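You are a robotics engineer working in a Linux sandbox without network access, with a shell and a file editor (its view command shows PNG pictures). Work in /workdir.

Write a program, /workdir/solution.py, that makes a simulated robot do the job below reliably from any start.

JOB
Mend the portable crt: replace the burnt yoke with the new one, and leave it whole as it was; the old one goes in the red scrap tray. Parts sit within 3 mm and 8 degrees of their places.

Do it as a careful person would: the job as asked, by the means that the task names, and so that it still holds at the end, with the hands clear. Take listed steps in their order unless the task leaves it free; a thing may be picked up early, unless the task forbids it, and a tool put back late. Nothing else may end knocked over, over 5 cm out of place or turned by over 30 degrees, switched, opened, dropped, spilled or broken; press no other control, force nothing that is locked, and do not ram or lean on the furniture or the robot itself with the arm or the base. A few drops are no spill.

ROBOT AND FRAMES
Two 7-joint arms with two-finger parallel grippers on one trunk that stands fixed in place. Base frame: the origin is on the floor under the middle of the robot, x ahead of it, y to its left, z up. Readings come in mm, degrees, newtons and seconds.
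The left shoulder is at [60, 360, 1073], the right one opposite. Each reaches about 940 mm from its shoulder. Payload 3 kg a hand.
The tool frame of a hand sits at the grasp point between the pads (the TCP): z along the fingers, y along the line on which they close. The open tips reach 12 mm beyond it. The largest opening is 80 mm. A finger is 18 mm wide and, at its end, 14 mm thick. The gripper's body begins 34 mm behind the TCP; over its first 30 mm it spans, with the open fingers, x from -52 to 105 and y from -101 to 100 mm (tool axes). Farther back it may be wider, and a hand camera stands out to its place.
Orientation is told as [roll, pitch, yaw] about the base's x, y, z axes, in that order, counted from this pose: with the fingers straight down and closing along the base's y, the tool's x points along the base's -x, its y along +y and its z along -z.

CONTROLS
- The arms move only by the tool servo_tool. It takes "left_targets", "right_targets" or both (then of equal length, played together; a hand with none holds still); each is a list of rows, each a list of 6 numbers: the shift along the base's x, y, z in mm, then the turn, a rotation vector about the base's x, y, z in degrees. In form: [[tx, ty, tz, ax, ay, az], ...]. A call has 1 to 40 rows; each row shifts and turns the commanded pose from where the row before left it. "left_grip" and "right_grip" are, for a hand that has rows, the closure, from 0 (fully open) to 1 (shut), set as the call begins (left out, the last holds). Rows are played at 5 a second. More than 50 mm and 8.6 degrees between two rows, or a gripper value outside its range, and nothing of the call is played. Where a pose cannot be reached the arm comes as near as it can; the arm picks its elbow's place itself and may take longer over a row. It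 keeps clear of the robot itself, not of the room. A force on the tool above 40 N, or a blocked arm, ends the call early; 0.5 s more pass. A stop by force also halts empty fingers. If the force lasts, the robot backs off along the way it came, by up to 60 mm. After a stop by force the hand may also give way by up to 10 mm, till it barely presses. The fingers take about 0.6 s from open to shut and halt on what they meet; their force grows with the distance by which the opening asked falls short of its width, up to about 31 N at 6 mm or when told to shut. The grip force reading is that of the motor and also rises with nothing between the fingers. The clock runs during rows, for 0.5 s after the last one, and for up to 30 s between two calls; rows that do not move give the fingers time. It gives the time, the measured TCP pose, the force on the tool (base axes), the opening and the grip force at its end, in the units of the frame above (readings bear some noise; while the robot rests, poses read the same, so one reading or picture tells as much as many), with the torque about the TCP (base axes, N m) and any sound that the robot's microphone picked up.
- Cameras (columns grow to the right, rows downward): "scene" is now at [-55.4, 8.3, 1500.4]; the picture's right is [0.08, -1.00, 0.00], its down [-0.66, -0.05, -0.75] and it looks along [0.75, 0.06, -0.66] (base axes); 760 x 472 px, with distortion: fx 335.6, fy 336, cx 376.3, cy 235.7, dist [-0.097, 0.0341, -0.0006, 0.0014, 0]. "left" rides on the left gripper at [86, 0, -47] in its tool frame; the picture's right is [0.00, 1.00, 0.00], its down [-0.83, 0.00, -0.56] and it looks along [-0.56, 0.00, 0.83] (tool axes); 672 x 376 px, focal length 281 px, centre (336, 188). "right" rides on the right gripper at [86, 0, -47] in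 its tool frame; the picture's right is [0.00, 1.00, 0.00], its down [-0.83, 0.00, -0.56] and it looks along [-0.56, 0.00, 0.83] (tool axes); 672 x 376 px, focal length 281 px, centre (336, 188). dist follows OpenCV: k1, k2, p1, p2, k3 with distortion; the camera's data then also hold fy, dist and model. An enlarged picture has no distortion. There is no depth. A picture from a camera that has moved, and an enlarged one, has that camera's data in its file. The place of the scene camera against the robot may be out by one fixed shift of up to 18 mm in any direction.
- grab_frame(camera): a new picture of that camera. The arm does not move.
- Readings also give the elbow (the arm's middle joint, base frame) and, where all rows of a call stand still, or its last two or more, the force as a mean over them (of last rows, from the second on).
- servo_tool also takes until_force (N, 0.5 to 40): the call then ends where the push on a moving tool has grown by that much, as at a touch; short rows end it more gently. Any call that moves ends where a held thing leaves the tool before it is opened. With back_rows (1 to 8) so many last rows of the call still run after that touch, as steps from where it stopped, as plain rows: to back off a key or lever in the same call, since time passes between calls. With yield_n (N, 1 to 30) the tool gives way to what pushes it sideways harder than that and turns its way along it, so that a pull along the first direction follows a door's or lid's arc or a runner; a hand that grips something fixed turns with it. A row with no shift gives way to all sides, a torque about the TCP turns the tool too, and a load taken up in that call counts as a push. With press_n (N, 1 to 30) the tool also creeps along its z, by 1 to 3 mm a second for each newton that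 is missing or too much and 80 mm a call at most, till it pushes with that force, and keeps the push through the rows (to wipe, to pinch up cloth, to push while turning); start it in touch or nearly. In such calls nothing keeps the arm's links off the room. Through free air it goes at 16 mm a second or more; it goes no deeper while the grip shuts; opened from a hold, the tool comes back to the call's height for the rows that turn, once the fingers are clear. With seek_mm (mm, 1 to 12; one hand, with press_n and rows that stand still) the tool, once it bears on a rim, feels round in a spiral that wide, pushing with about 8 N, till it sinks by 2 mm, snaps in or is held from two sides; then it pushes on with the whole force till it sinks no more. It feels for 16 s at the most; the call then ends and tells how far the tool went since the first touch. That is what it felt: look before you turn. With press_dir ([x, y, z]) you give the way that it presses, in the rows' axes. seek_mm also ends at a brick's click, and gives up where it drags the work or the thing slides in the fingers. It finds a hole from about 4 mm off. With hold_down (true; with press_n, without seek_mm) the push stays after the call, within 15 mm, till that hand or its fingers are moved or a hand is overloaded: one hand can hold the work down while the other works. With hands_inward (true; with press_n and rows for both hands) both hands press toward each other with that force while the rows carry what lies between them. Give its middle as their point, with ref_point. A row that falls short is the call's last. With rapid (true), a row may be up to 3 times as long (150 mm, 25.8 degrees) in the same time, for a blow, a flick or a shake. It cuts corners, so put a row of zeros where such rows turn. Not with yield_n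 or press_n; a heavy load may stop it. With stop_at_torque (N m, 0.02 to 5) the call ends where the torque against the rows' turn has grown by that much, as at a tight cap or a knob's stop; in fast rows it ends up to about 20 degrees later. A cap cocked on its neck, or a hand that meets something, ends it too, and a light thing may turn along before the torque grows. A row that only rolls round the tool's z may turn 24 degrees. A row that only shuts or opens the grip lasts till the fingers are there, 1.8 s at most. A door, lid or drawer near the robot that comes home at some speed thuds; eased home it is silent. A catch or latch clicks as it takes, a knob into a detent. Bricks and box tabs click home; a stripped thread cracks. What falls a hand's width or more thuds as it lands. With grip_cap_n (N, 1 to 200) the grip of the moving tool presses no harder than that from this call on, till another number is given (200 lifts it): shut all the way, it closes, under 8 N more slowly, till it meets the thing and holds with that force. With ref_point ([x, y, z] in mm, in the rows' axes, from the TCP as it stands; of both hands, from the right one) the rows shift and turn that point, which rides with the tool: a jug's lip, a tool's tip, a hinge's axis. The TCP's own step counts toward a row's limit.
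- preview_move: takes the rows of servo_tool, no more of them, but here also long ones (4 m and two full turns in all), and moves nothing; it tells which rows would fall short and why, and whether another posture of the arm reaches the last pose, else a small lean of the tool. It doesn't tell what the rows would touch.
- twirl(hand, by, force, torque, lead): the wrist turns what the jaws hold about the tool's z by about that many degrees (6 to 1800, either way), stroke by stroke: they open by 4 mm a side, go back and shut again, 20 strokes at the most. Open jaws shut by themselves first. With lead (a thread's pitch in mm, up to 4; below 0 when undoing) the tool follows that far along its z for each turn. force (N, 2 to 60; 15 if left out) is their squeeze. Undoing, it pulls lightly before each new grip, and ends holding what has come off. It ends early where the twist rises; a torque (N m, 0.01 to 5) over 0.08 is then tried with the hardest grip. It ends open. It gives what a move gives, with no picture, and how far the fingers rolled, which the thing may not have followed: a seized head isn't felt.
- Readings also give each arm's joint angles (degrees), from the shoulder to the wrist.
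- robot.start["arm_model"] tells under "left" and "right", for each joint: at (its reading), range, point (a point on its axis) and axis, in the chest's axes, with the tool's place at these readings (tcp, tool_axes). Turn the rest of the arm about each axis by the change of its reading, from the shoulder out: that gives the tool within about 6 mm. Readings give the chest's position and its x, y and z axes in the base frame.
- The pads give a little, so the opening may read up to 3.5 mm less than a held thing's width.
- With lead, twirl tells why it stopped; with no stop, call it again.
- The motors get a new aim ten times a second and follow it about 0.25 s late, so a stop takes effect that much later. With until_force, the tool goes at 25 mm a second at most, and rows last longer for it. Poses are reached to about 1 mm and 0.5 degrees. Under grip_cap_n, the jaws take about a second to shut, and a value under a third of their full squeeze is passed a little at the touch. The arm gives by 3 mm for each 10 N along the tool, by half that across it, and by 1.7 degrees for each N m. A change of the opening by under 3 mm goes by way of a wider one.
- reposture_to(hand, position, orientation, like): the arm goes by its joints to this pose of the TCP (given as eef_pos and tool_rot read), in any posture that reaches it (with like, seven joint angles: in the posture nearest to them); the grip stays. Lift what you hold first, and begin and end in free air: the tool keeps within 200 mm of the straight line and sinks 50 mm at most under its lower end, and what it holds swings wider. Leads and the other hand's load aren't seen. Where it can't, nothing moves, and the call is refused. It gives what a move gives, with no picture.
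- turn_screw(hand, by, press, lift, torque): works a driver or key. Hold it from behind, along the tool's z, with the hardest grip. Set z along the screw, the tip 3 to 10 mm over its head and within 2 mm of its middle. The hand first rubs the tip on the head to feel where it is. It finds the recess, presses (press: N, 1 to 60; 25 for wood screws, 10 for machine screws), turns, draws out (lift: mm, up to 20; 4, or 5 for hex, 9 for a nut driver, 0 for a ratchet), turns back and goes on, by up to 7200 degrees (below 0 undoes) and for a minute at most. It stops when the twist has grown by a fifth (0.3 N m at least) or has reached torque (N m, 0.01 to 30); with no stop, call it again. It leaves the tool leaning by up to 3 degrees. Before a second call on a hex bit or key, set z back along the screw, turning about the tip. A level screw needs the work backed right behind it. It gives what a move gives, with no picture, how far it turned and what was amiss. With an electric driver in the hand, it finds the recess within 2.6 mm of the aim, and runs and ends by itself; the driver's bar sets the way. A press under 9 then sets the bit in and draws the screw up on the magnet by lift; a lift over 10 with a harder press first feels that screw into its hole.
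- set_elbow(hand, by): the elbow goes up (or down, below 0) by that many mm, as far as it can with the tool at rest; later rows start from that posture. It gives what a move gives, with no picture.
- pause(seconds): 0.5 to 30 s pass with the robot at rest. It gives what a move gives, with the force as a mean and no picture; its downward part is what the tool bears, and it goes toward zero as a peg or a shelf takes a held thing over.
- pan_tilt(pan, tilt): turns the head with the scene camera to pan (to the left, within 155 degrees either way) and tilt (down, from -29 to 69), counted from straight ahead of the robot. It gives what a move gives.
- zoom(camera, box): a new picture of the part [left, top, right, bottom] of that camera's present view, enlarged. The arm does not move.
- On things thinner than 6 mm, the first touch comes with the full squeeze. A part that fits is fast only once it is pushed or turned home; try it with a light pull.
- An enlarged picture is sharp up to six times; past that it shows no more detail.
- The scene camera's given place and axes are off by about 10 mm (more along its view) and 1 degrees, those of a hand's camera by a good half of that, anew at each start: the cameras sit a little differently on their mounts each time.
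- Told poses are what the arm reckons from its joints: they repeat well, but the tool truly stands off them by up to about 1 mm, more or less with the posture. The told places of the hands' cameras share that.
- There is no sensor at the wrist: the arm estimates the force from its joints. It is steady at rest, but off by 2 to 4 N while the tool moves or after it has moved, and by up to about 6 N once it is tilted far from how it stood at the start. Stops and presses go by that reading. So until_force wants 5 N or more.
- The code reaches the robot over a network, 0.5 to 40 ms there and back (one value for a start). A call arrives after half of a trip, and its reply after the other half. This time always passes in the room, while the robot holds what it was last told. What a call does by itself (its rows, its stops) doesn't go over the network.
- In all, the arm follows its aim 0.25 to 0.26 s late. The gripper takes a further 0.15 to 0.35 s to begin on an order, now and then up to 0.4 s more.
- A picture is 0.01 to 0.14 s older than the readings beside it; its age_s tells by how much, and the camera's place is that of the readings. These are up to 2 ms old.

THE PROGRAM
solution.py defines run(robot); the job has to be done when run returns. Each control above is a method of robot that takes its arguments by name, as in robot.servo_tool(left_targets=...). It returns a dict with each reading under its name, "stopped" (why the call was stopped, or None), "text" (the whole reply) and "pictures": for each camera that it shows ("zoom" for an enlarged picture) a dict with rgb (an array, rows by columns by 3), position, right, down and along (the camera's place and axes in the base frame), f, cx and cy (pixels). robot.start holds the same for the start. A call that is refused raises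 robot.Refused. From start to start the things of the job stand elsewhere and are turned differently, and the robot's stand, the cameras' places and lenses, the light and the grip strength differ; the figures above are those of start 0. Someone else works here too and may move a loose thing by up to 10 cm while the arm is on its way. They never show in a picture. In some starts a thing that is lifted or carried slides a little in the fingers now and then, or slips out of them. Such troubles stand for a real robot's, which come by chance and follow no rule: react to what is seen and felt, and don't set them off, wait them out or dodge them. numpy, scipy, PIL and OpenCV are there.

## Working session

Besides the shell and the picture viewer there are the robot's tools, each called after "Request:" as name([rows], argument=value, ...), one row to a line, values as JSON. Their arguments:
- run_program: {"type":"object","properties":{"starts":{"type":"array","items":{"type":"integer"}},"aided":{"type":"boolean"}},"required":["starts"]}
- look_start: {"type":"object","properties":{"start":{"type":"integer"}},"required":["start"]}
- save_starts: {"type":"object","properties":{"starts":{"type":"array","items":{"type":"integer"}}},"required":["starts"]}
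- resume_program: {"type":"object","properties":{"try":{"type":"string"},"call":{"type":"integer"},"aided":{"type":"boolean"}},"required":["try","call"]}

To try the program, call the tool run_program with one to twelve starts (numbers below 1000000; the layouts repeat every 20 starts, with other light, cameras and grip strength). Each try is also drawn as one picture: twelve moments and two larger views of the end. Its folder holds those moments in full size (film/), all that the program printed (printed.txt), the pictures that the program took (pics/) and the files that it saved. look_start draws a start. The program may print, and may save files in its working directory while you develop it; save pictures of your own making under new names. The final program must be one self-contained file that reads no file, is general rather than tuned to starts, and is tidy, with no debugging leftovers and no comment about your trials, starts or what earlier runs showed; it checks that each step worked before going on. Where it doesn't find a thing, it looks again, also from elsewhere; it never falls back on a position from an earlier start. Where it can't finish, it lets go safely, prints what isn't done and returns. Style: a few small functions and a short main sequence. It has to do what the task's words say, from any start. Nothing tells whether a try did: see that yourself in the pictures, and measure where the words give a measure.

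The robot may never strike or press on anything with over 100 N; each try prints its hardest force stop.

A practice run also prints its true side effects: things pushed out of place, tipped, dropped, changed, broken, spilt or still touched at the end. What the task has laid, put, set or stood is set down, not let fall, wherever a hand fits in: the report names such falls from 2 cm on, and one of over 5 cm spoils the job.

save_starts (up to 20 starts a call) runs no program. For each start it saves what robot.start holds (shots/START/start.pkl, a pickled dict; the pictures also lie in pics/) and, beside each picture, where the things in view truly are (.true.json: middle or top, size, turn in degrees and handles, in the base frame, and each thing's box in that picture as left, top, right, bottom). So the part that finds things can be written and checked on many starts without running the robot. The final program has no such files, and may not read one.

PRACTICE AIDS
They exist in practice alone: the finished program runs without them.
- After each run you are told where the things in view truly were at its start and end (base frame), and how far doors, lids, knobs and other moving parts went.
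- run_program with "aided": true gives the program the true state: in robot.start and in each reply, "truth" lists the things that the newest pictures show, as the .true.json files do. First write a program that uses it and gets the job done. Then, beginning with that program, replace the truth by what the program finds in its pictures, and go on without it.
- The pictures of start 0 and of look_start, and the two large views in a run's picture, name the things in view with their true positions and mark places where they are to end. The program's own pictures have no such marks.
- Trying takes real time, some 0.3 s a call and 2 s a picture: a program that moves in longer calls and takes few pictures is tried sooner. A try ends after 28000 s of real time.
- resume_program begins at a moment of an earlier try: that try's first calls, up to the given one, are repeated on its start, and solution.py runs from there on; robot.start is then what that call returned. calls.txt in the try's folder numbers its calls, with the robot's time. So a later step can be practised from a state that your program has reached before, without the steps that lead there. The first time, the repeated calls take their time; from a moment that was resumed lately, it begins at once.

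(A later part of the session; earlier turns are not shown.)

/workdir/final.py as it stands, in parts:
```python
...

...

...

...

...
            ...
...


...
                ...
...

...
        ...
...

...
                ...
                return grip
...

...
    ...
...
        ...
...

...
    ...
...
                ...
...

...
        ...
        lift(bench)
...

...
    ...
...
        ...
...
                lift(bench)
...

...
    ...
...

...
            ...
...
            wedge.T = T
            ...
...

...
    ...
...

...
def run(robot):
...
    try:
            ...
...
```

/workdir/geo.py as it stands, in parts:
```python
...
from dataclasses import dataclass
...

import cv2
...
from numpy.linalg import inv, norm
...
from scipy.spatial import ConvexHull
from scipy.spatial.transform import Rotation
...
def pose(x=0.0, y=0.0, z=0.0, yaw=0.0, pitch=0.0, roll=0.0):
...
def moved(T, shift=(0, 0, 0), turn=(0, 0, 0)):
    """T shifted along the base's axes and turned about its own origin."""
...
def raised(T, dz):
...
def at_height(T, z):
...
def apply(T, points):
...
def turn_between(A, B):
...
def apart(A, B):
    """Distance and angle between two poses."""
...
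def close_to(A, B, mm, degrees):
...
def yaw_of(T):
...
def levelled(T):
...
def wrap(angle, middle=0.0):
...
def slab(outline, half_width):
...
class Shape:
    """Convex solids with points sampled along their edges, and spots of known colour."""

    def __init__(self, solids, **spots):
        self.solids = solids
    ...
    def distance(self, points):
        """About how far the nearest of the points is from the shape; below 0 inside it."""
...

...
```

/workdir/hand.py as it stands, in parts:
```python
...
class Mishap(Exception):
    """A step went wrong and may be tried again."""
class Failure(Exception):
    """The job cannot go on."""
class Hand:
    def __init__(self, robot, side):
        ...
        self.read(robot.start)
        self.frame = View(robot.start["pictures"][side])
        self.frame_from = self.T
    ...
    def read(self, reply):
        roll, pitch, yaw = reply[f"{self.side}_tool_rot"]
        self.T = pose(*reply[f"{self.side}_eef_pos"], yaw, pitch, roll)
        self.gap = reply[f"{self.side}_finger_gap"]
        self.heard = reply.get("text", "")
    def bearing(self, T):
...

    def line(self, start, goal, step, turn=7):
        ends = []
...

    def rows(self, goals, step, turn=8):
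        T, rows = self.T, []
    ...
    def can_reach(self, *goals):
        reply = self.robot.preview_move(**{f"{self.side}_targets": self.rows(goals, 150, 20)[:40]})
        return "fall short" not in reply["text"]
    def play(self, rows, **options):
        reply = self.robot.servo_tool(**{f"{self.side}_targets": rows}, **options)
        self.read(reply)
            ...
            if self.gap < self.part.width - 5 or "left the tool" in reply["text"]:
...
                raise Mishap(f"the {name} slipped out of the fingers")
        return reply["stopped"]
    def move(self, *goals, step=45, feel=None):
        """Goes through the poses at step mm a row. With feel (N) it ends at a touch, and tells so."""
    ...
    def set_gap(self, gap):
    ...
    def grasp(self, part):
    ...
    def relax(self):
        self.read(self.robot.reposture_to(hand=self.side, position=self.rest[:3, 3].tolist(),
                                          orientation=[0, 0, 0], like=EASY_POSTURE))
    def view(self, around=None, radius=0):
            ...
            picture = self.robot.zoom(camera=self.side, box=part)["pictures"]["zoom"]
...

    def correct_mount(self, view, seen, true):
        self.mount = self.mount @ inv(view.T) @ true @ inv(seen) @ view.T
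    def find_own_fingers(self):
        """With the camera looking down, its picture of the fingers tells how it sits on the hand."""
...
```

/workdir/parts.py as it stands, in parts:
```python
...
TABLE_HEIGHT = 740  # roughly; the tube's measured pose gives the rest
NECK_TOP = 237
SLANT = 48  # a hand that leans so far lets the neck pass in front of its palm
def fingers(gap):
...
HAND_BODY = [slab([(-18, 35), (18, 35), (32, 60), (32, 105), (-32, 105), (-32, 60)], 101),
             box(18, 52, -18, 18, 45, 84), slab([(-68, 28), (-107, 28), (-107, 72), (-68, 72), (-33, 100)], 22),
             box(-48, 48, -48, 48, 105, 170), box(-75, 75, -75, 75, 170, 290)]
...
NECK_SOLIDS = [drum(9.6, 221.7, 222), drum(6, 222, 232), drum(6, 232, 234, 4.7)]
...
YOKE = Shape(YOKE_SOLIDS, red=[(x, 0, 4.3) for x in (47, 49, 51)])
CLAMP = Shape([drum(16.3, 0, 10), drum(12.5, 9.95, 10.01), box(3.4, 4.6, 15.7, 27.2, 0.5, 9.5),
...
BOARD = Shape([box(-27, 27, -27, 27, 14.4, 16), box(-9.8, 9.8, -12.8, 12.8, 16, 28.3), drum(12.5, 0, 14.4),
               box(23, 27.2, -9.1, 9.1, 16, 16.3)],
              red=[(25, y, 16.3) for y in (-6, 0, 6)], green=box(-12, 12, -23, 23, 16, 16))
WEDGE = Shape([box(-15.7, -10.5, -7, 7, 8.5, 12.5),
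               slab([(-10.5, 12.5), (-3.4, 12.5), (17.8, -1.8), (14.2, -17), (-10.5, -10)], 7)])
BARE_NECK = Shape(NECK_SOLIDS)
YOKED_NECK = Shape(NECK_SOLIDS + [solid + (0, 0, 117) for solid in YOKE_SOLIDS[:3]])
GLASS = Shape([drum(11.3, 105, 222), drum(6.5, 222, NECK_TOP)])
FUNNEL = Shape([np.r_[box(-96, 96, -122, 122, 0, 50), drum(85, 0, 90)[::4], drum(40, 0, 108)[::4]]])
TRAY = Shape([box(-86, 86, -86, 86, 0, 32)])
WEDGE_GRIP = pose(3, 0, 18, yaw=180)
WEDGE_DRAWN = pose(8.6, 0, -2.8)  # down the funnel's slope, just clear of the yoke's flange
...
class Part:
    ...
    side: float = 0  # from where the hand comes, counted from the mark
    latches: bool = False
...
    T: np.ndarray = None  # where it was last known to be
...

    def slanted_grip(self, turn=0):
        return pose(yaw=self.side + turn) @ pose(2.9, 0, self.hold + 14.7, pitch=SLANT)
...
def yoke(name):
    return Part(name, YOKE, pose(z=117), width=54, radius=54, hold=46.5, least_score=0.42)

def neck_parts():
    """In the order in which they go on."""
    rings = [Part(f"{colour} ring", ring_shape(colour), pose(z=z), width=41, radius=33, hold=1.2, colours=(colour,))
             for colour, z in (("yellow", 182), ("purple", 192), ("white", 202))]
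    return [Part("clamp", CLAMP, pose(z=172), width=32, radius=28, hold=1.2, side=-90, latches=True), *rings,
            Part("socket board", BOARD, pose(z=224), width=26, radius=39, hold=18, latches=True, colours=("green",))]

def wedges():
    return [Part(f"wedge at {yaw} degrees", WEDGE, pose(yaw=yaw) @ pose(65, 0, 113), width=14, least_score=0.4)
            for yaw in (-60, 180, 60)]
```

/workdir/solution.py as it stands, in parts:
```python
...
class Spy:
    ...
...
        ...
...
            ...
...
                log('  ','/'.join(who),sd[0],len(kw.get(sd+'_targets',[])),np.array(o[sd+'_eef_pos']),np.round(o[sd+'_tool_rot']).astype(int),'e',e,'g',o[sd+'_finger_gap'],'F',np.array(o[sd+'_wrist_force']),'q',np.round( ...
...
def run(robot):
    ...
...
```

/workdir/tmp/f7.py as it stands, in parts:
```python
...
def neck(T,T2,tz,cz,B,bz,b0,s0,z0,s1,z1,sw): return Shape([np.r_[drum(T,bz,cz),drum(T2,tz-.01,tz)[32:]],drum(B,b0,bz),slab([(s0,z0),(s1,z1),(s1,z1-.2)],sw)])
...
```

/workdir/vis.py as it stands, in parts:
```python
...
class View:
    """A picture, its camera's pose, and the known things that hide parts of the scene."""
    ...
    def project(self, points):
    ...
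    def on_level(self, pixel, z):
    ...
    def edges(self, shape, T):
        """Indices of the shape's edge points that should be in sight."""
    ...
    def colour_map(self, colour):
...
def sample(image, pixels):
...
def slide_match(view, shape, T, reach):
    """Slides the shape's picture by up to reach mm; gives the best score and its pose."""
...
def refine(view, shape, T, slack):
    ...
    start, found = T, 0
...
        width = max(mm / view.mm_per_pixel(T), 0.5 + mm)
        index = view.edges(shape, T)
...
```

View /workdir/tmp/m.png

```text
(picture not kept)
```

```bash
cd /workdir
cat > bench.py <<'E'
from hand import *  # BUILD

# ---------------------------------------------------------------- the bench: what lies where

TURNS = (0, 15, -15, 28, -28)  # by which a grip may differ from a part's own side
LYING_FREE = (3, 3, 4, 4, 4, 4)
LYING_FLAT = (3, 3, 0.2, 0.1, 0.1, 4)


def spun(T, step):
    return [T @ pose(yaw=yaw) for yaw in range(0, 360, step)]


@lru_cache
def hand_shape(gap):
    return Shape(HAND_BODY + fingers(gap))


class Bench:
    def __init__(self, robot):
        self.left, self.right = Hand(robot, "left"), Hand(robot, "right")
        self.hand = self.left  # the one at work
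        self.burnt, self.new = yoke("burnt yoke"), yoke("new yoke")
        self.stack, self.wedges = neck_parts(), wedges()
        self.parts = [self.burnt, self.new] + self.stack + self.wedges
        self.tube = None
        self.table = TABLE_HEIGHT
        self.fixtures = {}  # name: (shape, pose)
        self.bare = None  # spots of the table: x, y and the room around them

    def home(self, part):
        return self.tube @ part.seat

    def on_tube(self, part):
        return part.T is not None and part.T[2, 3] > self.table + 40 and part is not self.hand.part

    def others(self, part):
        return [(other.shape, other.T) for other in self.parts if other is not part and other.T is not None]

    def set_tube(self, T):
        for part in filter(self.on_tube, self.parts):
            part.T = T @ inv(self.tube) @ part.T
        self.tube = T
        self.fixtures.update(funnel=(FUNNEL, T), glass=(GLASS, T))

    # ---- getting about

    def room(self, T, gap, part=None, grip=None):
        """How far the hand at T, and the part if it is held by that grip, stay from other things."""
        bodies = [(hand_shape(round(gap)), T)] + ([] if grip is None else [(part.shape, T @ inv(grip))])
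        things = self.others(part) + list(self.fixtures.values())
        return min((distance_between(*body, *thing) for body in bodies for thing in things), default=np.inf)

    def lifted_clear(self, T, margin=20):
        hand = self.hand
        T = at_height(T, max(T[2, 3], self.table + 15 + margin + (hand.part.hold if hand.part else 0)))
        while (room := self.room(T, hand.gap, hand.part, hand.grip if hand.part else None)) < margin:
            T = raised(T, max(6, margin - room))
        return T

    def travel(self, goal):
        """Goes there low over what is in the way; an empty hand makes a wide turn upright."""
        hand = self.hand
        path = hand.line(hand.T, goal, 30)
        if abs(hand.twist(goal) - hand.twist(hand.T)) > 100 and not hand.part:
            middle = levelled(path[len(path) // 2])
            path = hand.line(hand.T, middle, 30) + hand.line(middle, goal, 30)
        path = [hand.T] + path
        heights = maximum_filter1d([self.lifted_clear(T)[2, 3] for T in path], 3)
        heights = np.minimum(np.maximum.accumulate(heights), np.maximum.accumulate(heights[::-1])[::-1])
        hand.move(*map(at_height, path, heights), goal)

    def withdraw(self):
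        """Takes the hand at work to its rest, and its arm to an easy posture."""
        with suppress(Mishap):
            self.travel(self.hand.rest)
        if self.hand.T[2, 3] > self.table + 330:
            self.hand.relax()

    def use(self, hand):
        if hand is not self.hand:
            self.withdraw()
            self.hand = hand

    def overlook(self, x, y, height=420):
        """Takes the camera over that place, looking straight down."""
        self.travel(pose(x, y, self.table + height, yaw=-90 * self.hand.outward, pitch=34))

    def viewpoint(self, T, side=0, height=70):
        """A pose that shows what is at T, from the given side of it if the wrist allows."""
        hand = self.hand
        yaws = [yaw_of(T) + side + turn for turn in TURNS] + [hand.bearing(T) - 110 * hand.outward]
        poses = [pose(*T[:3, 3], yaw) @ pose(45, 0, height, pitch=SLANT) for yaw in yaws]
        return self.lifted_clear(next(T for T in poses if hand.strain(T) < 0.8))

    # ---- finding things

    def look(self, T, radius, part=None):
        view = self.hand.view(T, radius)
        view.blockers += self.others(part) + ([(GLASS, self.tube)] if part and self.tube is not None else [])
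        return view

    def ground(self, x, y):
        """The pose of a thing that lies at that place, on the table or on the funnel."""
        local = apply(inv(self.tube), (x, y, self.table))
        planes = FUNNEL.planes[0][FUNNEL.planes[0][:, 2] > 0.1]
        heights = -(planes[:, :3] @ local + planes[:, 3]) / planes[:, 2]
        if FUNNEL.distance(local[None]) > 1:
            return pose(x, y, self.table)
        lean = np.cross((0, 0, 1), self.tube[:3, :3] @ planes[heights.argmin(), :3])
        return moved(pose(x, y, self.table + heights.min()), turn=np.degrees(lean))

    def is_part(self, view, part, score, T):
        """Whether a fit is good, has the part's colours and isn't another part."""
        return (score > part.least_score and all(colour_share(view, part.shape, T, c) > 0.4 for c in part.colours)
                and not any(apart(T, place)[0] < 5 + 0.1 * part.radius for _, place in self.others(part)))

    def sightings(self, view, part, around, reach, ground):
        """Poses within reach of a place at which the picture may show the part, the likeliest first."""
        steps = np.arange(-reach, reach + 1, 70)
        places = [ground(around[0] + x, around[1] + y) for x in steps for y in steps]
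        rough = [max((slide_match(view, part.shape, T, 42) for T in spun(place, 24)), key=itemgetter(0))
                 for place in places]
        hits = [match(view, part.shape, spun(ground(*T[:2, 3]), 12), 12, LYING_FREE)
                for _, T in sorted(rough, key=itemgetter(0))[-8:]]
        return [T for score, T in sorted(hits, key=itemgetter(0), reverse=True)
                if self.is_part(view, part, 1.3 * score, T)]

    def inspect(self, part, guess):
        """Looks closely at that place. Gives the part's pose if it is there."""
        self.travel(self.viewpoint(guess, part.side, part.hold + 70))
        view = self.look(raised(guess, part.hold / 2), part.radius + 25, part)
        _, T = match(view, part.shape, spun(guess, 15), 25, LYING_FREE)
        score, T = match(view, part.shape, spun(T, 6), 3, LYING_FREE)
        offset = inv(guess) @ T
        flat_score, flat = refine(view, part.shape, guess @ at_height(levelled(offset), 0), LYING_FLAT)
        if abs(offset[2, 3]) < 2.5 and flat_score > 0.93 * score:
            T = flat
        return T if self.is_part(view, part, score, T) else None

    def likely_places(self, part):
        x, y = self.tube[:2, 3]
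        lookouts = [(x - 60, y + 330 * self.hand.outward), (x - 40, y), (x - 120, y + 500 * self.hand.outward),
                    (x + 60, y + 170 * self.hand.outward), (x - 150, y - 120 * self.hand.outward)]
        if part.T is not None:
            lookouts.insert(0, part.T[:2, 3])
            if not part.lost:
                yield part.T
            elif norm(part.T[:2, 3] - (x, y)) < 30:
                yield self.home(part)
        part.T = None
        for lookout in lookouts:
            self.overlook(*lookout, height=320)
            yield from self.sightings(self.look(None, 0, part), part, lookout, 210, self.ground)[:2]

    def locate(self, part):
        self.hand.set_gap(80)
        for guess in self.likely_places(part):
            if (T := self.inspect(part, guess)) is not None:
                part.T, part.lost = T, False
                return
        raise Failure(f"the {part.name} is nowhere to be seen")

    def measure_tube(self):
        """Finds the neck anew from where the hand is, and the red stripe if nothing is held."""
        yoked = self.on_tube(self.burnt) or self.on_tube(self.new)
        view = self.look(raised(self.tube, 150 if yoked else 200), 85 if yoked else 50)
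        view.blockers = [blocker for blocker in view.blockers if not (yoked and blocker[0] is YOKE)]
        score, T = match(view, YOKED_NECK if yoked else BARE_NECK, [self.tube], 30, (3, 3, 0.1, 0.01, 0.01, 0.01))
        if score < 0.3:
            raise Mishap("the tube's neck isn't where it was")
        turns = np.arange(-30, 30, 0.25)
        stripes = [apply(T @ pose(yaw=turn), STRIPE) for turn in turns]
        red = sample(view.colour_map("red"), view.project(stripes)).sum(axis=1)
        if red.max() > len(STRIPE) / 2 and not self.hand.part:
            T = T @ pose(yaw=np.average(turns, weights=red))
        self.set_tube(at_height(levelled(T), self.table))

    def measure_grip(self):
        """Sees how the held part sits in the fingers now."""
        hand, part = self.hand, self.hand.part
        view = hand.view(raised(part.T, part.hold / 2), part.radius + 12)
        guesses = [raised(part.T, dz) for dz in (0, -3, -6)]
        score, T = match(view, part.shape, guesses, 8, (3, 3, 4, 4, 4, 3))
        if score < 0.8 * part.least_score:
            raise Mishap(f"the {part.name} doesn't sit well in the fingers")
        part.T, hand.grip = T, inv(T) @ hand.T

    def survey(self):
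        """Looks over this hand's side of the table for bare wood, the leaflet, the tray and loose parts."""
        hand, (x, y) = self.hand, self.tube[:2, 3]
        self.overlook(x - 60, y + 300 * hand.outward)
        hand.set_gap(0)
        view = hand.view()
        grid = np.stack(np.meshgrid(x + np.arange(-260, 400, 2.0), y + np.arange(0, 660, 2.0) * hand.outward,
                                    [self.table]), axis=-1)[:, :, 0]
        wood = bare_wood(view, grid)
        room = 2 * cv2.distanceTransform(np.uint8(wood), cv2.DIST_L2, 5)
        self.bare = np.dstack([grid[..., :2], room])[::12, ::12].reshape(-1, 3)
        self.fixtures.update(find_leaflet(view, grid, wood, x + 90) if hand is self.left else find_tray(view, self.table))
        for part in self.parts:
            if part.T is not None and not self.on_tube(part) and (part.T[1, 3] - y) * hand.outward > 150:
                if match(view, part.shape, [part.T], 8, LYING_FLAT)[0] < 0.7 * part.least_score:
                    part.T = (self.sightings(view, part, part.T[:2, 3], 105, self.ground) + [part.T])[0]


def largest_patch(mask):
    _, labels, stats, _ = cv2.connectedComponentsWithStats(np.uint8(mask), connectivity=4)
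    return labels == 1 + np.argmax(np.r_[stats[1:, cv2.CC_STAT_AREA], 0])


def bare_wood(view, grid):
    """The widest stretch of the grid on which the picture has no edges."""
    pixels = view.project(grid)
    light = sample(view.smooth, pixels).max(axis=2)
    slope = np.hypot(*[norm(sample(slope, pixels), axis=2) for slope in view.slopes])
    plain = (slope < 0.06 * (light + 20)) & (light > 25)
    return largest_patch(cv2.morphologyEx(np.uint8(plain), cv2.MORPH_OPEN, np.ones((9, 9))))


def find_leaflet(view, grid, wood, beyond):
    """The leaflet is the large white patch behind the work; it leans away from the robot."""
    colours = sample(view.smooth, view.project(grid))
    red, _, blue = np.moveaxis(colours / np.median(colours[wood], axis=0), 2, 0)
    patch = largest_patch((blue > 1.4) & (blue > 1.25 * red) & (grid[..., 0] > beyond) & ~wood)
    if patch.sum() < 1500:
        return {}
    foot = grid[patch][cv2.convexHull(np.float32(grid[patch][:, :2]), returnPoints=False).ravel()]
    return {"leaflet": (Shape([np.r_[foot, foot + (60, 0, 270)]]), np.eye(4))}


def find_tray(view, table):
    """The tray's rim is the outline of the large red patch."""
    rim = view.on_level(np.argwhere(largest_patch(view.colour_map("red")))[:, ::-1], table + 32)
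    if len(rim):
        middle, sides, yaw = cv2.minAreaRect(np.float32(rim[:, :2]))
        if 145 < min(sides) and max(sides) < 190:
            return {"tray": (TRAY, pose(*middle, table, yaw))}
    return {}
E
cat > job.py <<'E'
from bench import *  # BUILD

# ---------------------------------------------------------------- the steps

TRIES = 7


def wake(bench, hand):
    """Brings a hand to rest, having learnt how its camera sits."""
    bench.hand = hand
    for x in (560, 640, 480):
        bench.overlook(x, 330 * hand.outward)
        if hand.find_own_fingers():
            return bench.withdraw()
    raise Failure(f"the {hand.side} camera doesn't show its fingers")


def find_socket_board(bench):
    board = bench.stack[-1]
    for lookout in ((630, 0), (630, 200), (560, -200), (450, 0), (780, 50)):
        bench.overlook(*lookout)
        for guess in bench.sightings(bench.hand.view(), board, lookout, 175,
                                     lambda x, y: pose(x, y, bench.table) @ board.seat)[:2]:
            if (T := bench.inspect(board, guess)) is not None:
                return levelled(T)
    raise Failure("the tube is nowhere to be seen")


def true_camera(bench, guess):
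    """Turns the camera's mount till the socket board lies at one place from two heights; gives its pose."""
    hand, sights = bench.hand, []
    for height in (230, 75):
        bench.travel(bench.viewpoint(guess, height=height))
        view = hand.view(raised(guess, 16), 48)
        score, T = match(view, BOARD, [guess], 12, (3, 3, 5, 0.3, 0.3, 3))
        if score < 0.5:
            raise Failure(f"the {hand.side} camera doesn't show the socket board")
        sights.append((hand.T[:3, 3], apply(T, (0, 0, 16)) - hand.T[:3, 3]))
    gone, seen = np.subtract(*sights)
    turn = np.degrees(np.cross(gone, seen) / (norm(gone) * norm(seen)))
    hand.correct_mount(view, hand.T, moved(hand.T, turn=turn))
    return levelled(moved(hand.T, turn=turn) @ inv(hand.T) @ T)


def get_to_know(bench):
    for hand in (bench.right, bench.left):
        wake(bench, hand)
    tube = true_camera(bench, find_socket_board(bench)) @ inv(bench.stack[-1].seat)
    bench.table = tube[2, 3]
    bench.set_tube(tube)
    for part in [bench.burnt] + bench.wedges + bench.stack:
        part.T = bench.home(part)
    bench.use(bench.right)
    true_camera(bench, bench.stack[-1].T)
    bench.use(bench.left)
    bench.survey()
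    bench.locate(bench.new)


def choose_grip(bench, part):
    """A slanted grip that also serves at the neck, else an upright one by which to turn the part."""
    hand, home = bench.hand, bench.home(part)
    slanted = [(max(hand.strain(part.T @ grip), hand.strain(home @ grip)), grip, [part.T @ grip, home @ grip])
               for grip in map(part.slanted_grip, TURNS) if hand.twist(part.T @ grip) * hand.twist(home @ grip) > 0]
    upright = [(hand.strain(part.T @ grip), grip, [part.T @ grip])
               for turn in TURNS for grip in map(part.upright_grip, (turn, turn + 180))]
    for options in (slanted, upright):
        for strain, grip, stations in sorted(options, key=lambda option: max(option[0], 0.7)):
            free = (options is slanted and close_to(part.T, home, 5, 180)
                    or bench.room(part.T @ grip, part.width + 22, part) > -0.5)
            if strain <= 1 and free and hand.can_reach(*stations, raised(stations[-1], 90)):
                return grip
    raise Mishap(f"there is no way to take the {part.name}")


def lower_onto(bench, part, grip):
    """Brings the open fingers down beside the part and shuts them."""
    hand, goal = bench.hand, part.T @ grip
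    hand.set_gap(part.width + 22)
    bench.travel(bench.lifted_clear(goal))
    if hand.move(raised(goal, 5), step=5, feel=10):
        raise Mishap(f"the fingers met something above the {part.name}")
    hand.place(raised(goal, 5))
    if hand.move(goal, step=1, feel=6):
        hand.move(raised(hand.T, 1.5), step=1)
    hand.grasp(part)


def lift(bench):
    """Raises the hand, with what it holds, straight up till it is clear."""
    hand = bench.hand
    goal = bench.lifted_clear(raised(hand.T, 10), margin=8)
    if not hand.part:
        hand.move(goal, step=12)
    elif hand.move(raised(hand.T, 8), step=1.5, feel=22) or hand.move(goal, step=5, feel=14):
        name = hand.part.name
        hand.set_gap(hand.gap + 16)
        raise Mishap(f"the {name} doesn't come free")


def let_go(bench):
    bench.hand.set_gap(bench.hand.gap + 20)
    lift(bench)


def set_down(bench, goal):
    hand, part = bench.hand, bench.hand.part
    bench.bare = bench.bare[norm(bench.bare[:, :2] - goal[:2, 3], axis=1) > 100]
    bench.travel(bench.lifted_clear(raised(goal, 35) @ hand.grip))
    if hand.move(raised(goal, 12) @ hand.grip, step=5, feel=9):
        raise Mishap(f"something is in the way of the {part.name}")
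    hand.move(raised(goal, 0.5) @ hand.grip, step=1.5, feel=7)
    let_go(bench)
    part.T = goal


def park(bench, part):
    """Sets the held part on bare wood, turned so that a slanted hand can take it to the neck."""
    hand, slanted = bench.hand, part.slanted_grip()
    way = np.sign(hand.twist(bench.home(part) @ slanted)) * hand.outward
    spots = bench.bare[(bench.bare[:, 2] > part.radius + 8) & (bench.bare[:, 0] < bench.tube[0, 3] + 100)]
    cost = norm(spots[:, :2] - part.T[:2, 3], axis=1) - 10 * spots[:, 2].clip(max=part.radius + 30)
    for x, y, _ in spots[np.argsort(cost)]:
        for twist in (125, 103, 142):
            goal = pose(x, y, bench.table, hand.bearing(pose(x, y)) + way * twist - part.side)
            if (hand.strain(goal @ hand.grip) <= 1
                    and all(bench.room(goal @ grip, part.width + 22, part) > 10 for grip in (slanted, hand.grip))
                    and hand.can_reach(goal @ hand.grip)):
                return set_down(bench, goal)
    raise Mishap(f"there is no room to set the {part.name} down")


def scrap(bench, part):
    hand, tray = bench.hand, bench.fixtures["tray"][1]
    yaw = hand.bearing(tray) - 125 * hand.outward - yaw_of(hand.grip)
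    set_down(bench, pose(*tray[:2, 3], bench.table + 4, yaw))


def push_home(bench, part):
    """Slides the held part down the neck. Tells whether it reached its seat and, if it latches, clicked."""
    hand, home = bench.hand, bench.home(part)
    hand.place(at_height(home, bench.table + NECK_TOP + 5) @ hand.grip)
    if hand.move(raised(home, 5) @ hand.grip, step=3, feel=9):
        return False
    hand.move(raised(home, -5 if part.latches else -0.5) @ hand.grip, step=1, feel=14 if part.latches else 8)
    return "heard" in hand.heard if part.latches else part.T[2, 3] < home[2, 3] + 3


def mount(bench, part):
    hand = bench.hand
    for _ in range(3):
        over = at_height(bench.home(part), bench.table + NECK_TOP + 12) @ hand.grip
        bench.travel(moved(over, levelled(over)[:3, 0] * (part.radius + 30)))
        bench.measure_grip()
        bench.measure_tube()
        if push_home(bench, part):
            let_go(bench)
            part.T = bench.home(part)
            return
        lift(bench)
    raise Mishap(f"the {part.name} doesn't go onto the neck")


def is_off(bench, part):
    return not bench.on_tube(part)


def is_scrapped(bench, part):
    if not bench.on_tube(part):
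        bench.survey()
    if "tray" not in bench.fixtures:
        raise Mishap("the scrap tray isn't to be seen")
    return np.all(abs(apply(inv(bench.fixtures["tray"][1]), part.T[:3, 3])) < (35, 35, 12))


def is_seated(bench, part):
    if not close_to(part.T, bench.home(part), 30, 180):
        return False
    bench.measure_tube()
    return close_to(part.T, bench.home(part), 2.8, 5)


def bring(bench, hand, part, put, has_arrived):
    """Takes a part from wherever it is and puts it, till a look shows that it has arrived."""
    bench.use(hand)
    for _ in range(TRIES):
        try:
            if hand.part:
                park(bench, part)
            bench.withdraw()
            bench.survey()
            bench.locate(part)
            if has_arrived(bench, part):
                return
            grip = choose_grip(bench, part)
            lower_onto(bench, part, grip)
            lift(bench)
            (park if put is mount and grip[2, 2] > 0.9 else put)(bench, part)
            bench.locate(part)
            if has_arrived(bench, part):
                return
        except Mishap as mishap:
            print(f"Trying again: {mishap}.")
            with suppress(Mishap):
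                lift(bench)
    raise Failure(f"the {part.name} could not be put in its place")


def slide(bench, wedge, goal):
    hand = bench.hand
    beside = wedge.T @ pose(7, 0, 16) @ WEDGE_GRIP
    hand.set_gap(wedge.width + 22)
    bench.travel(raised(beside, 75))
    if hand.move(beside, step=5, feel=10) or hand.move(wedge.T @ WEDGE_GRIP, step=3, feel=10):
        raise Mishap(f"the hand met something above the {wedge.name}")
    hand.place(wedge.T @ WEDGE_GRIP)
    hand.grasp(wedge)
    for _ in range(2):
        hand.move(raised(goal, 0.5) @ hand.grip, step=1, feel=12)
    hand.set_gap(wedge.width + 22)
    hand.move(beside, raised(beside, 75), step=10)


def shift_wedge(bench, wedge, offset):
    """Slides a wedge to that offset from its seat, till a look shows it there."""
    bench.use(bench.left if wedge.T[1, 3] > 0 else bench.right)
    for attempt in range(TRIES):
        try:
            bench.hand.set_gap(80)
            bench.travel(bench.viewpoint(bench.tube, height=NECK_TOP + 45))
            bench.measure_tube()
            view = bench.look(wedge.T, 50, wedge)
            guesses = [bench.home(wedge) @ WEDGE_DRAWN, bench.home(wedge), wedge.T]
            score, T = match(view, WEDGE, guesses, 5, LYING_FLAT)
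            if score < wedge.least_score:
                raise Mishap(f"the {wedge.name} isn't to be seen")
            wedge.T = T
            if close_to(T, bench.home(wedge) @ offset, min(1.8 + 0.3 * attempt, 2.8), 5):
                return
            slide(bench, wedge, bench.home(wedge) @ offset)
        except Mishap as mishap:
            print(f"Trying again: {mishap}.")
            with suppress(Mishap):
                let_go(bench)
            bench.withdraw()
    raise Failure(f"the {wedge.name} could not be slid to its place")


def steps(bench):
    left, right = bench.left, bench.right
    for part in reversed(bench.stack):
        yield f"take off the {part.name}", partial(bring, bench, left, part, park, is_off)
    for wedge in bench.wedges:
        yield f"draw back the {wedge.name}", partial(shift_wedge, bench, wedge, WEDGE_DRAWN)
    yield "scrap the burnt yoke", partial(bring, bench, right, bench.burnt, scrap, is_scrapped)
    yield "fit the new yoke", partial(bring, bench, left, bench.new, mount, is_seated)
    for wedge in bench.wedges:
        yield f"push in the {wedge.name}", partial(shift_wedge, bench, wedge, pose())
    for part in bench.stack:
        yield f"put back the {part.name}", partial(bring, bench, left, part, mount, is_seated)


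def finish(bench):
    """Sets down whatever is still held and takes the hand away."""
    hand = bench.hand
    with suppress(Mishap, hand.robot.Refused):
        if hand.part:
            hand.move(at_height(hand.T, bench.table), step=2, feel=8)
            let_go(bench)
    with suppress(hand.robot.Refused):
        bench.withdraw()


def run(robot):
    bench = Bench(robot)
    to_do = [("find the tube and the new yoke", partial(get_to_know, bench)), *steps(bench)]
    try:
        while to_do:
            to_do[0][1]()
            del to_do[0]
        print("The yoke is replaced and the tube is whole again.")
    except (Failure, Mishap, robot.Refused) as trouble:
        print(f"Stopped: {trouble}. Not done: {'; '.join(name for name, _ in to_do)}.")
    finish(bench)
E
python3 - <<'E'
import re
s=open('geo.py').read()
s=s.replace("from dataclasses import dataclass\n","from contextlib import suppress\nfrom dataclasses import dataclass\nfrom functools import lru_cache, partial\nfrom operator import itemgetter\n").replace("from scipy.spatial import","from scipy.ndimage import maximum_filter1d\nfrom scipy.spatial import")
s+='''

def distance_between(shape_a, A, shape_b, B):
    return min(shape_a.distance(apply(inv(A) @ B, shape_b.points[::3])),
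               shape_b.distance(apply(inv(B) @ A, shape_a.points[::3])))
'''
open('geo.py','w').write(s)
s=open('parts.py').read()
s=s.replace(""",
               slab([(55, 105), (85, 90), (85, 89.8)], 2.2)]""","]\nSTRIPE = np.linspace((62, 0, 101), (78, 0, 93), 6)  # the funnel's red mark")
s=s.replace("    latches: bool = False\n","    latches: bool = False\n    least_score: float = 0.55  # share of its edges that a picture has to show\n    colours: tuple = ()  # that it is told by\n    lost: bool = False  # whether it fell from there\n")
s=s.replace("    lost: bool = False  # whether it fell from there\n    T: np.ndarray = None  # where it was last known to be\n","    T: np.ndarray = None  # where it was last known to be\n    lost: bool = False  # whether it fell from there\n")
s=s.replace("hold=46.5)","hold=46.5, least_score=0.42)").replace("width=41, radius=33, hold=1.2)","width=41, radius=33, hold=1.2, colours=(colour,))").replace("hold=18, latches=True)",'hold=18, latches=True, colours=("green",))').replace("width=14)","width=14, least_score=0.4)")
open('parts.py','w').write(s)
s=open('hand.py').read()
s=s.replace("                name, self.part = self.part.name, None\n","                name, self.part.lost, self.part = self.part.name, True, None\n")
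s=s.replace("""        blockers = [(Shape(fingers(self.gap)), self.T)] + ([(self.part.shape, self.part.T)] if self.part else [])
        return View(picture, self.mount, blockers)""","        return View(picture, self.mount, [(Shape(fingers(self.gap)), self.T)])")
s=s.replace("def line(self, start, goal, step, turn=8)","def line(self, start, goal, step, turn=7)").replace("def rows(self, goals, step, turn=7.5)","def rows(self, goals, step, turn=8)")
open('hand.py','w').write(s)
s=open('vis.py').read()
s=s.replace("    for mm in (1.5, 1.0, 0.7, 0.5, 0.35, 0.35):\n","    for mm in np.geomspace(max(1.5, np.ptp(shape.points[:, 2]) * np.radians(slack[3])), 0.35, 8):\n")
open('vis.py','w').write(s)
E
cat > head.txt <<'E'
"""Replaces the burnt yoke of a portable CRT.

The socket board, the three magnet rings and the clamp are taken off the neck and set on the table,
the wedges are drawn back, the burnt yoke goes into the scrap tray, and all is put together again
around the new yoke. Things are found by fitting their edges to the pictures of the hands' cameras.
A hand's pose is the frame that its roll, pitch and yaw tell: z away from the fingertips, the camera at -x.
"""
E
cat > build.sh <<'E'
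#!/bin/bash
cd /workdir; cat head.txt geo.py vis.py parts.py hand.py bench.py job.py | sed 's/^from .* # BUILD$//' > final.py
cp final.py solution.py; for f in "$@"; do cat $f.py >> solution.py; done
python3 -c "import solution" && wc -l solution.py
E
chmod +x build.sh
cat > dev.py <<'E'

# ======== dev logging
import pickle, time, traceback, sys
np.set_printoptions(suppress=True,linewidth=200,precision=1)
LOG=open('log.txt','w'); PICS=[]; ST={'truth':{},'t':0,'n':0}
def log(*a): print(f"[{ST['n']} {ST['t']:.0f}]",*a,file=LOG,flush=True)
def six(T): return np.r_[T[:3,3],Rotation.from_matrix(T[:3,:3]).as_euler('xyz',degrees=True)].round(1)
def true_pose(name,near):
    key={'clamp':'neck clamp'}.get(name,name.replace(' ring',' magnet ring')); key='yoke wedge' if 'wedge' in name else key
    L=ST['truth'].get(key)
    if not L: return None
    t=min(L,key=lambda t:norm(t['centre']-near[:3,3]))
    if 'wedge' in name: return pose(*t['centre'],t['yaw']),t['tilt']
    return pose(*t['centre'],t['yaw']-90)@(pose(-4,0,-5) if 'ring' in name else pose(0,-5.5,-5) if 'clamp' in name else pose(z=-27) if 'yoke' in name else pose(z=-14.5)),t['tilt']
def err(name,T):
    r=true_pose(name,T)
    return '' if r is None else f"ERR {(T[:3,3]-r[0][:3,3])} yaw {wrap(yaw_of(T)-yaw_of(r[0])):.1f} truetilt {r[1]}"
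class Spy:
    def __init__(s,r): s.r=r; s.start=r.start; s.Refused=r.Refused
    def __getattr__(s,name):
        f=getattr(s.r,name)
        def g(**kw):
            ST['n']+=1
            try: o=f(**kw)
            except Exception as e: log('REFUSED',name,e); raise
            ST['t']=o.get('time',ST['t']); T={}
            for t in o.get('truth',[]): T.setdefault(t['name'],[]).append(t)
            ST['truth'].update(T)
            ex=[l[:230] for l in o['text'].split('\n') if not l.startswith(('time','left_','right_','chest','head pan','left joints allow','right joints allow'))]
            who=[fr.name for fr in traceback.extract_stack()[:-1] if fr.name not in('play','move','w','view','look')][-2:]
            if name in('servo_tool','reposture_to','set_elbow'):
                sd=kw.get('hand') or ('left' if 'left_targets' in kw else 'right')
                e=np.array(o[sd+'_eef_pos'])-ST['goal'][:3,3] if 'goal' in ST else ''
                log('  ','/'.join(who),sd[0],len(kw.get(sd+'_targets',[])),np.array(o[sd+'_eef_pos']),np.round(o[sd+'_tool_rot']).astype(int),'e',e,'g',o[sd+'_finger_gap'],'F',np.array(o[sd+'_wrist_force']),'q',np.round(o[sd+'_joint angles']).astype(int),*ex)
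            elif name=='preview_move':
                if 'short' in o['text']: log('   preview',*ex)
            elif 'pictures' in o and o['pictures']:
                p=list(o['pictures'].values())[0]; h=ST['bench'].hand; b=ST['bench']
                PICS.append(dict(n=ST['n'],tag=who,pic={k:v for k,v in p.items() if k!='rgb'},name=name,side=h.side,H=h.T,gap=h.gap,mount=h.mount,truth=o.get('truth'),tube=b.tube,parts={q.name:q.T for q in b.parts}))
            return o
        return g
def spy(owner,name,after=None,before=None):
    f=owner[name] if isinstance(owner,dict) else getattr(owner,name)
    def w(*a,**k):
        if before: before(*a,**k)
        r=f(*a,**k)
        if after: after(r,*a,**k)
        return r
    owner.__setitem__(name,w) if isinstance(owner,dict) else setattr(owner,name,w)
G=globals()
spy(Bench,'__init__',lambda r,b,*a: ST.update(bench=b))
spy(Hand,'move',lambda *a,**k: ST.pop('goal',0),lambda h,*g,**k: ST.update(goal=g[-1]))
spy(G,'match',lambda r,*a: ST.update(score=round(float(r[0]),2)))
spy(Bench,'is_part',lambda r,b,v,p,s,T: log(' see',p.name,r,'score %.2f'%s,[round(float(colour_share(v,p.shape,T,c)),2) for c in p.shape.spots],six(T),err(p.name,T)))
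spy(Bench,'measure_tube',lambda r,b: log(' tube',ST['score'],six(b.tube)))
spy(Bench,'measure_grip',lambda r,b: log(' grip',ST['score'],'change',six(inv(ST['was'])@b.hand.part.T),err(b.hand.part.name,b.hand.part.T)),lambda b: ST.update(was=b.hand.part.T))
spy(Bench,'survey',lambda r,b: log(' survey',{k:six(v[1]) if k=='tray' else v[0].points.min(0) for k,v in b.fixtures.items() if k in('tray','leaflet')},int((b.bare[:,2]>45).sum())))
spy(Hand,'correct_mount',lambda r,h,*a: log(' mount',h.side,ST['score'],h.mount[:3,3],(turn_between(np.eye(4),h.mount)*100).round()))
spy(G,'bring',None,lambda b,h,p,*a: log('=== bring',p.name))
spy(G,'shift_wedge',lambda r,b,w,o: log(' wedge ok',ST['score'],six(inv(b.home(w))@w.T),err(w.name,w.T)),lambda b,p,*a: log('=== wedge',p.name))
spy(G,'slide',None,lambda b,w,g: log(' wedge',ST['score'],six(inv(b.home(w))@w.T),err(w.name,w.T)))
spy(G,'get_to_know',lambda r,b: log(' tube',six(b.tube),err('burnt yoke',b.burnt.T)))
_print=print
def print(*a,**k):
    if 'file' not in k: log('!!!',*a); a=(f"[{ST['n']}]",str(a[0])[:150])
    _print(*a,**k)
_run=run
def run(robot):
    t=time.time(); c=time.process_time()
    try: _run(Spy(robot))
    except Exception: log(traceback.format_exc()); _print(traceback.format_exc()[-700:])
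    _print('real %.0f cpu %.0f'%(time.time()-t,time.process_time()-c))
    pickle.dump(PICS,open('views.pkl','wb')); LOG.close()
E
./build.sh dev
```

```text
1125 solution.py
```

Request:
run_program(starts=[13], aided=true)

```text
start 13: the program ran to its end; ended at 804 s after 219 calls; force stops 0; side effects: none; picture: runs/013_start13/film.png
truly, at the start (base frame, mm): new yoke middle [643.0, 190.0, 773.0], turned -56.0 degrees; yoke wedge middle [557.0, -156.0, 853.0], turned -120.0 degrees; yoke wedge middle [655.0, -100.0, 853.0], turned 0.0 degrees; yoke wedge middle [557.0, -44.0, 853.0], turned 120.0 degrees; yellow magnet ring middle [586.0, -100.0, 927.0], turned -90.0 degrees; purple magnet ring middle [586.0, -100.0, 937.0], turned -90.0 degrees; white magnet ring middle [586.0, -100.0, 947.0], turned -90.0 degrees; neck clamp middle [590.0, -106.0, 917.0], turned -90.0 degrees; socket board middle [590.0, -100.0, 979.0], turned -90.0 degrees; burnt yoke middle [590.0, -100.0, 884.0], turned -90.0 degrees; scrap top [574.0, -409.0, 744.0], turned -102.0 degrees; yoke board middle [600.0, 187.0, 743.0], turned -81.0 degrees; tube leaflet middle [869.0, 178.0, 873.0], turned -83.0 degrees; portable tube middle [590.0, -100.0, 862.0], turned -90.0 degrees
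truly, at the end (base frame, mm): new yoke middle [643.0, 190.0, 773.0], turned -56.0 degrees; yoke wedge middle [557.0, -156.0, 853.0], turned -120.0 degrees; yoke wedge middle [655.0, -100.0, 853.0], turned 0.0 degrees; yoke wedge middle [557.0, -44.0, 853.0], turned 120.0 degrees; yellow magnet ring middle [586.0, -100.0, 927.0], turned -90.0 degrees; purple magnet ring middle [495.0, 426.0, 745.0], turned -45.0 degrees; white magnet ring middle [592.0, 377.0, 745.0], turned -32.0 degrees; neck clamp middle [590.0, -106.0, 917.0], turned -90.0 degrees; socket board middle [474.0, 308.0, 754.0], turned -42.0 degrees; burnt yoke middle [590.0, -100.0, 884.0], turned -90.0 degrees; scrap top [574.0, -409.0, 744.0], turned -102.0 degrees; red scrap tray middle [574.0, -409.0, 756.0], turned -102.0 degrees
[120] Trying again: the left hand was held up: out of reach.
[136] Trying again: the left hand was held up: out of reach.
[152] Trying again: the left hand was held up: out of reach.
[168] Trying again: the left hand was held up: out of reach.
[184] Trying again: the left hand was held up: out of reach.
[200] Trying again: the left hand was held up: out of reach.
[216] Trying again: the left hand was held up: out of reach.
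[217] Stopped: the yellow ring could not be put in its place. Not done: take off the yellow ring; take off the clamp; draw back the wedge at -60 degrees; dr
real 847 cpu 380
```

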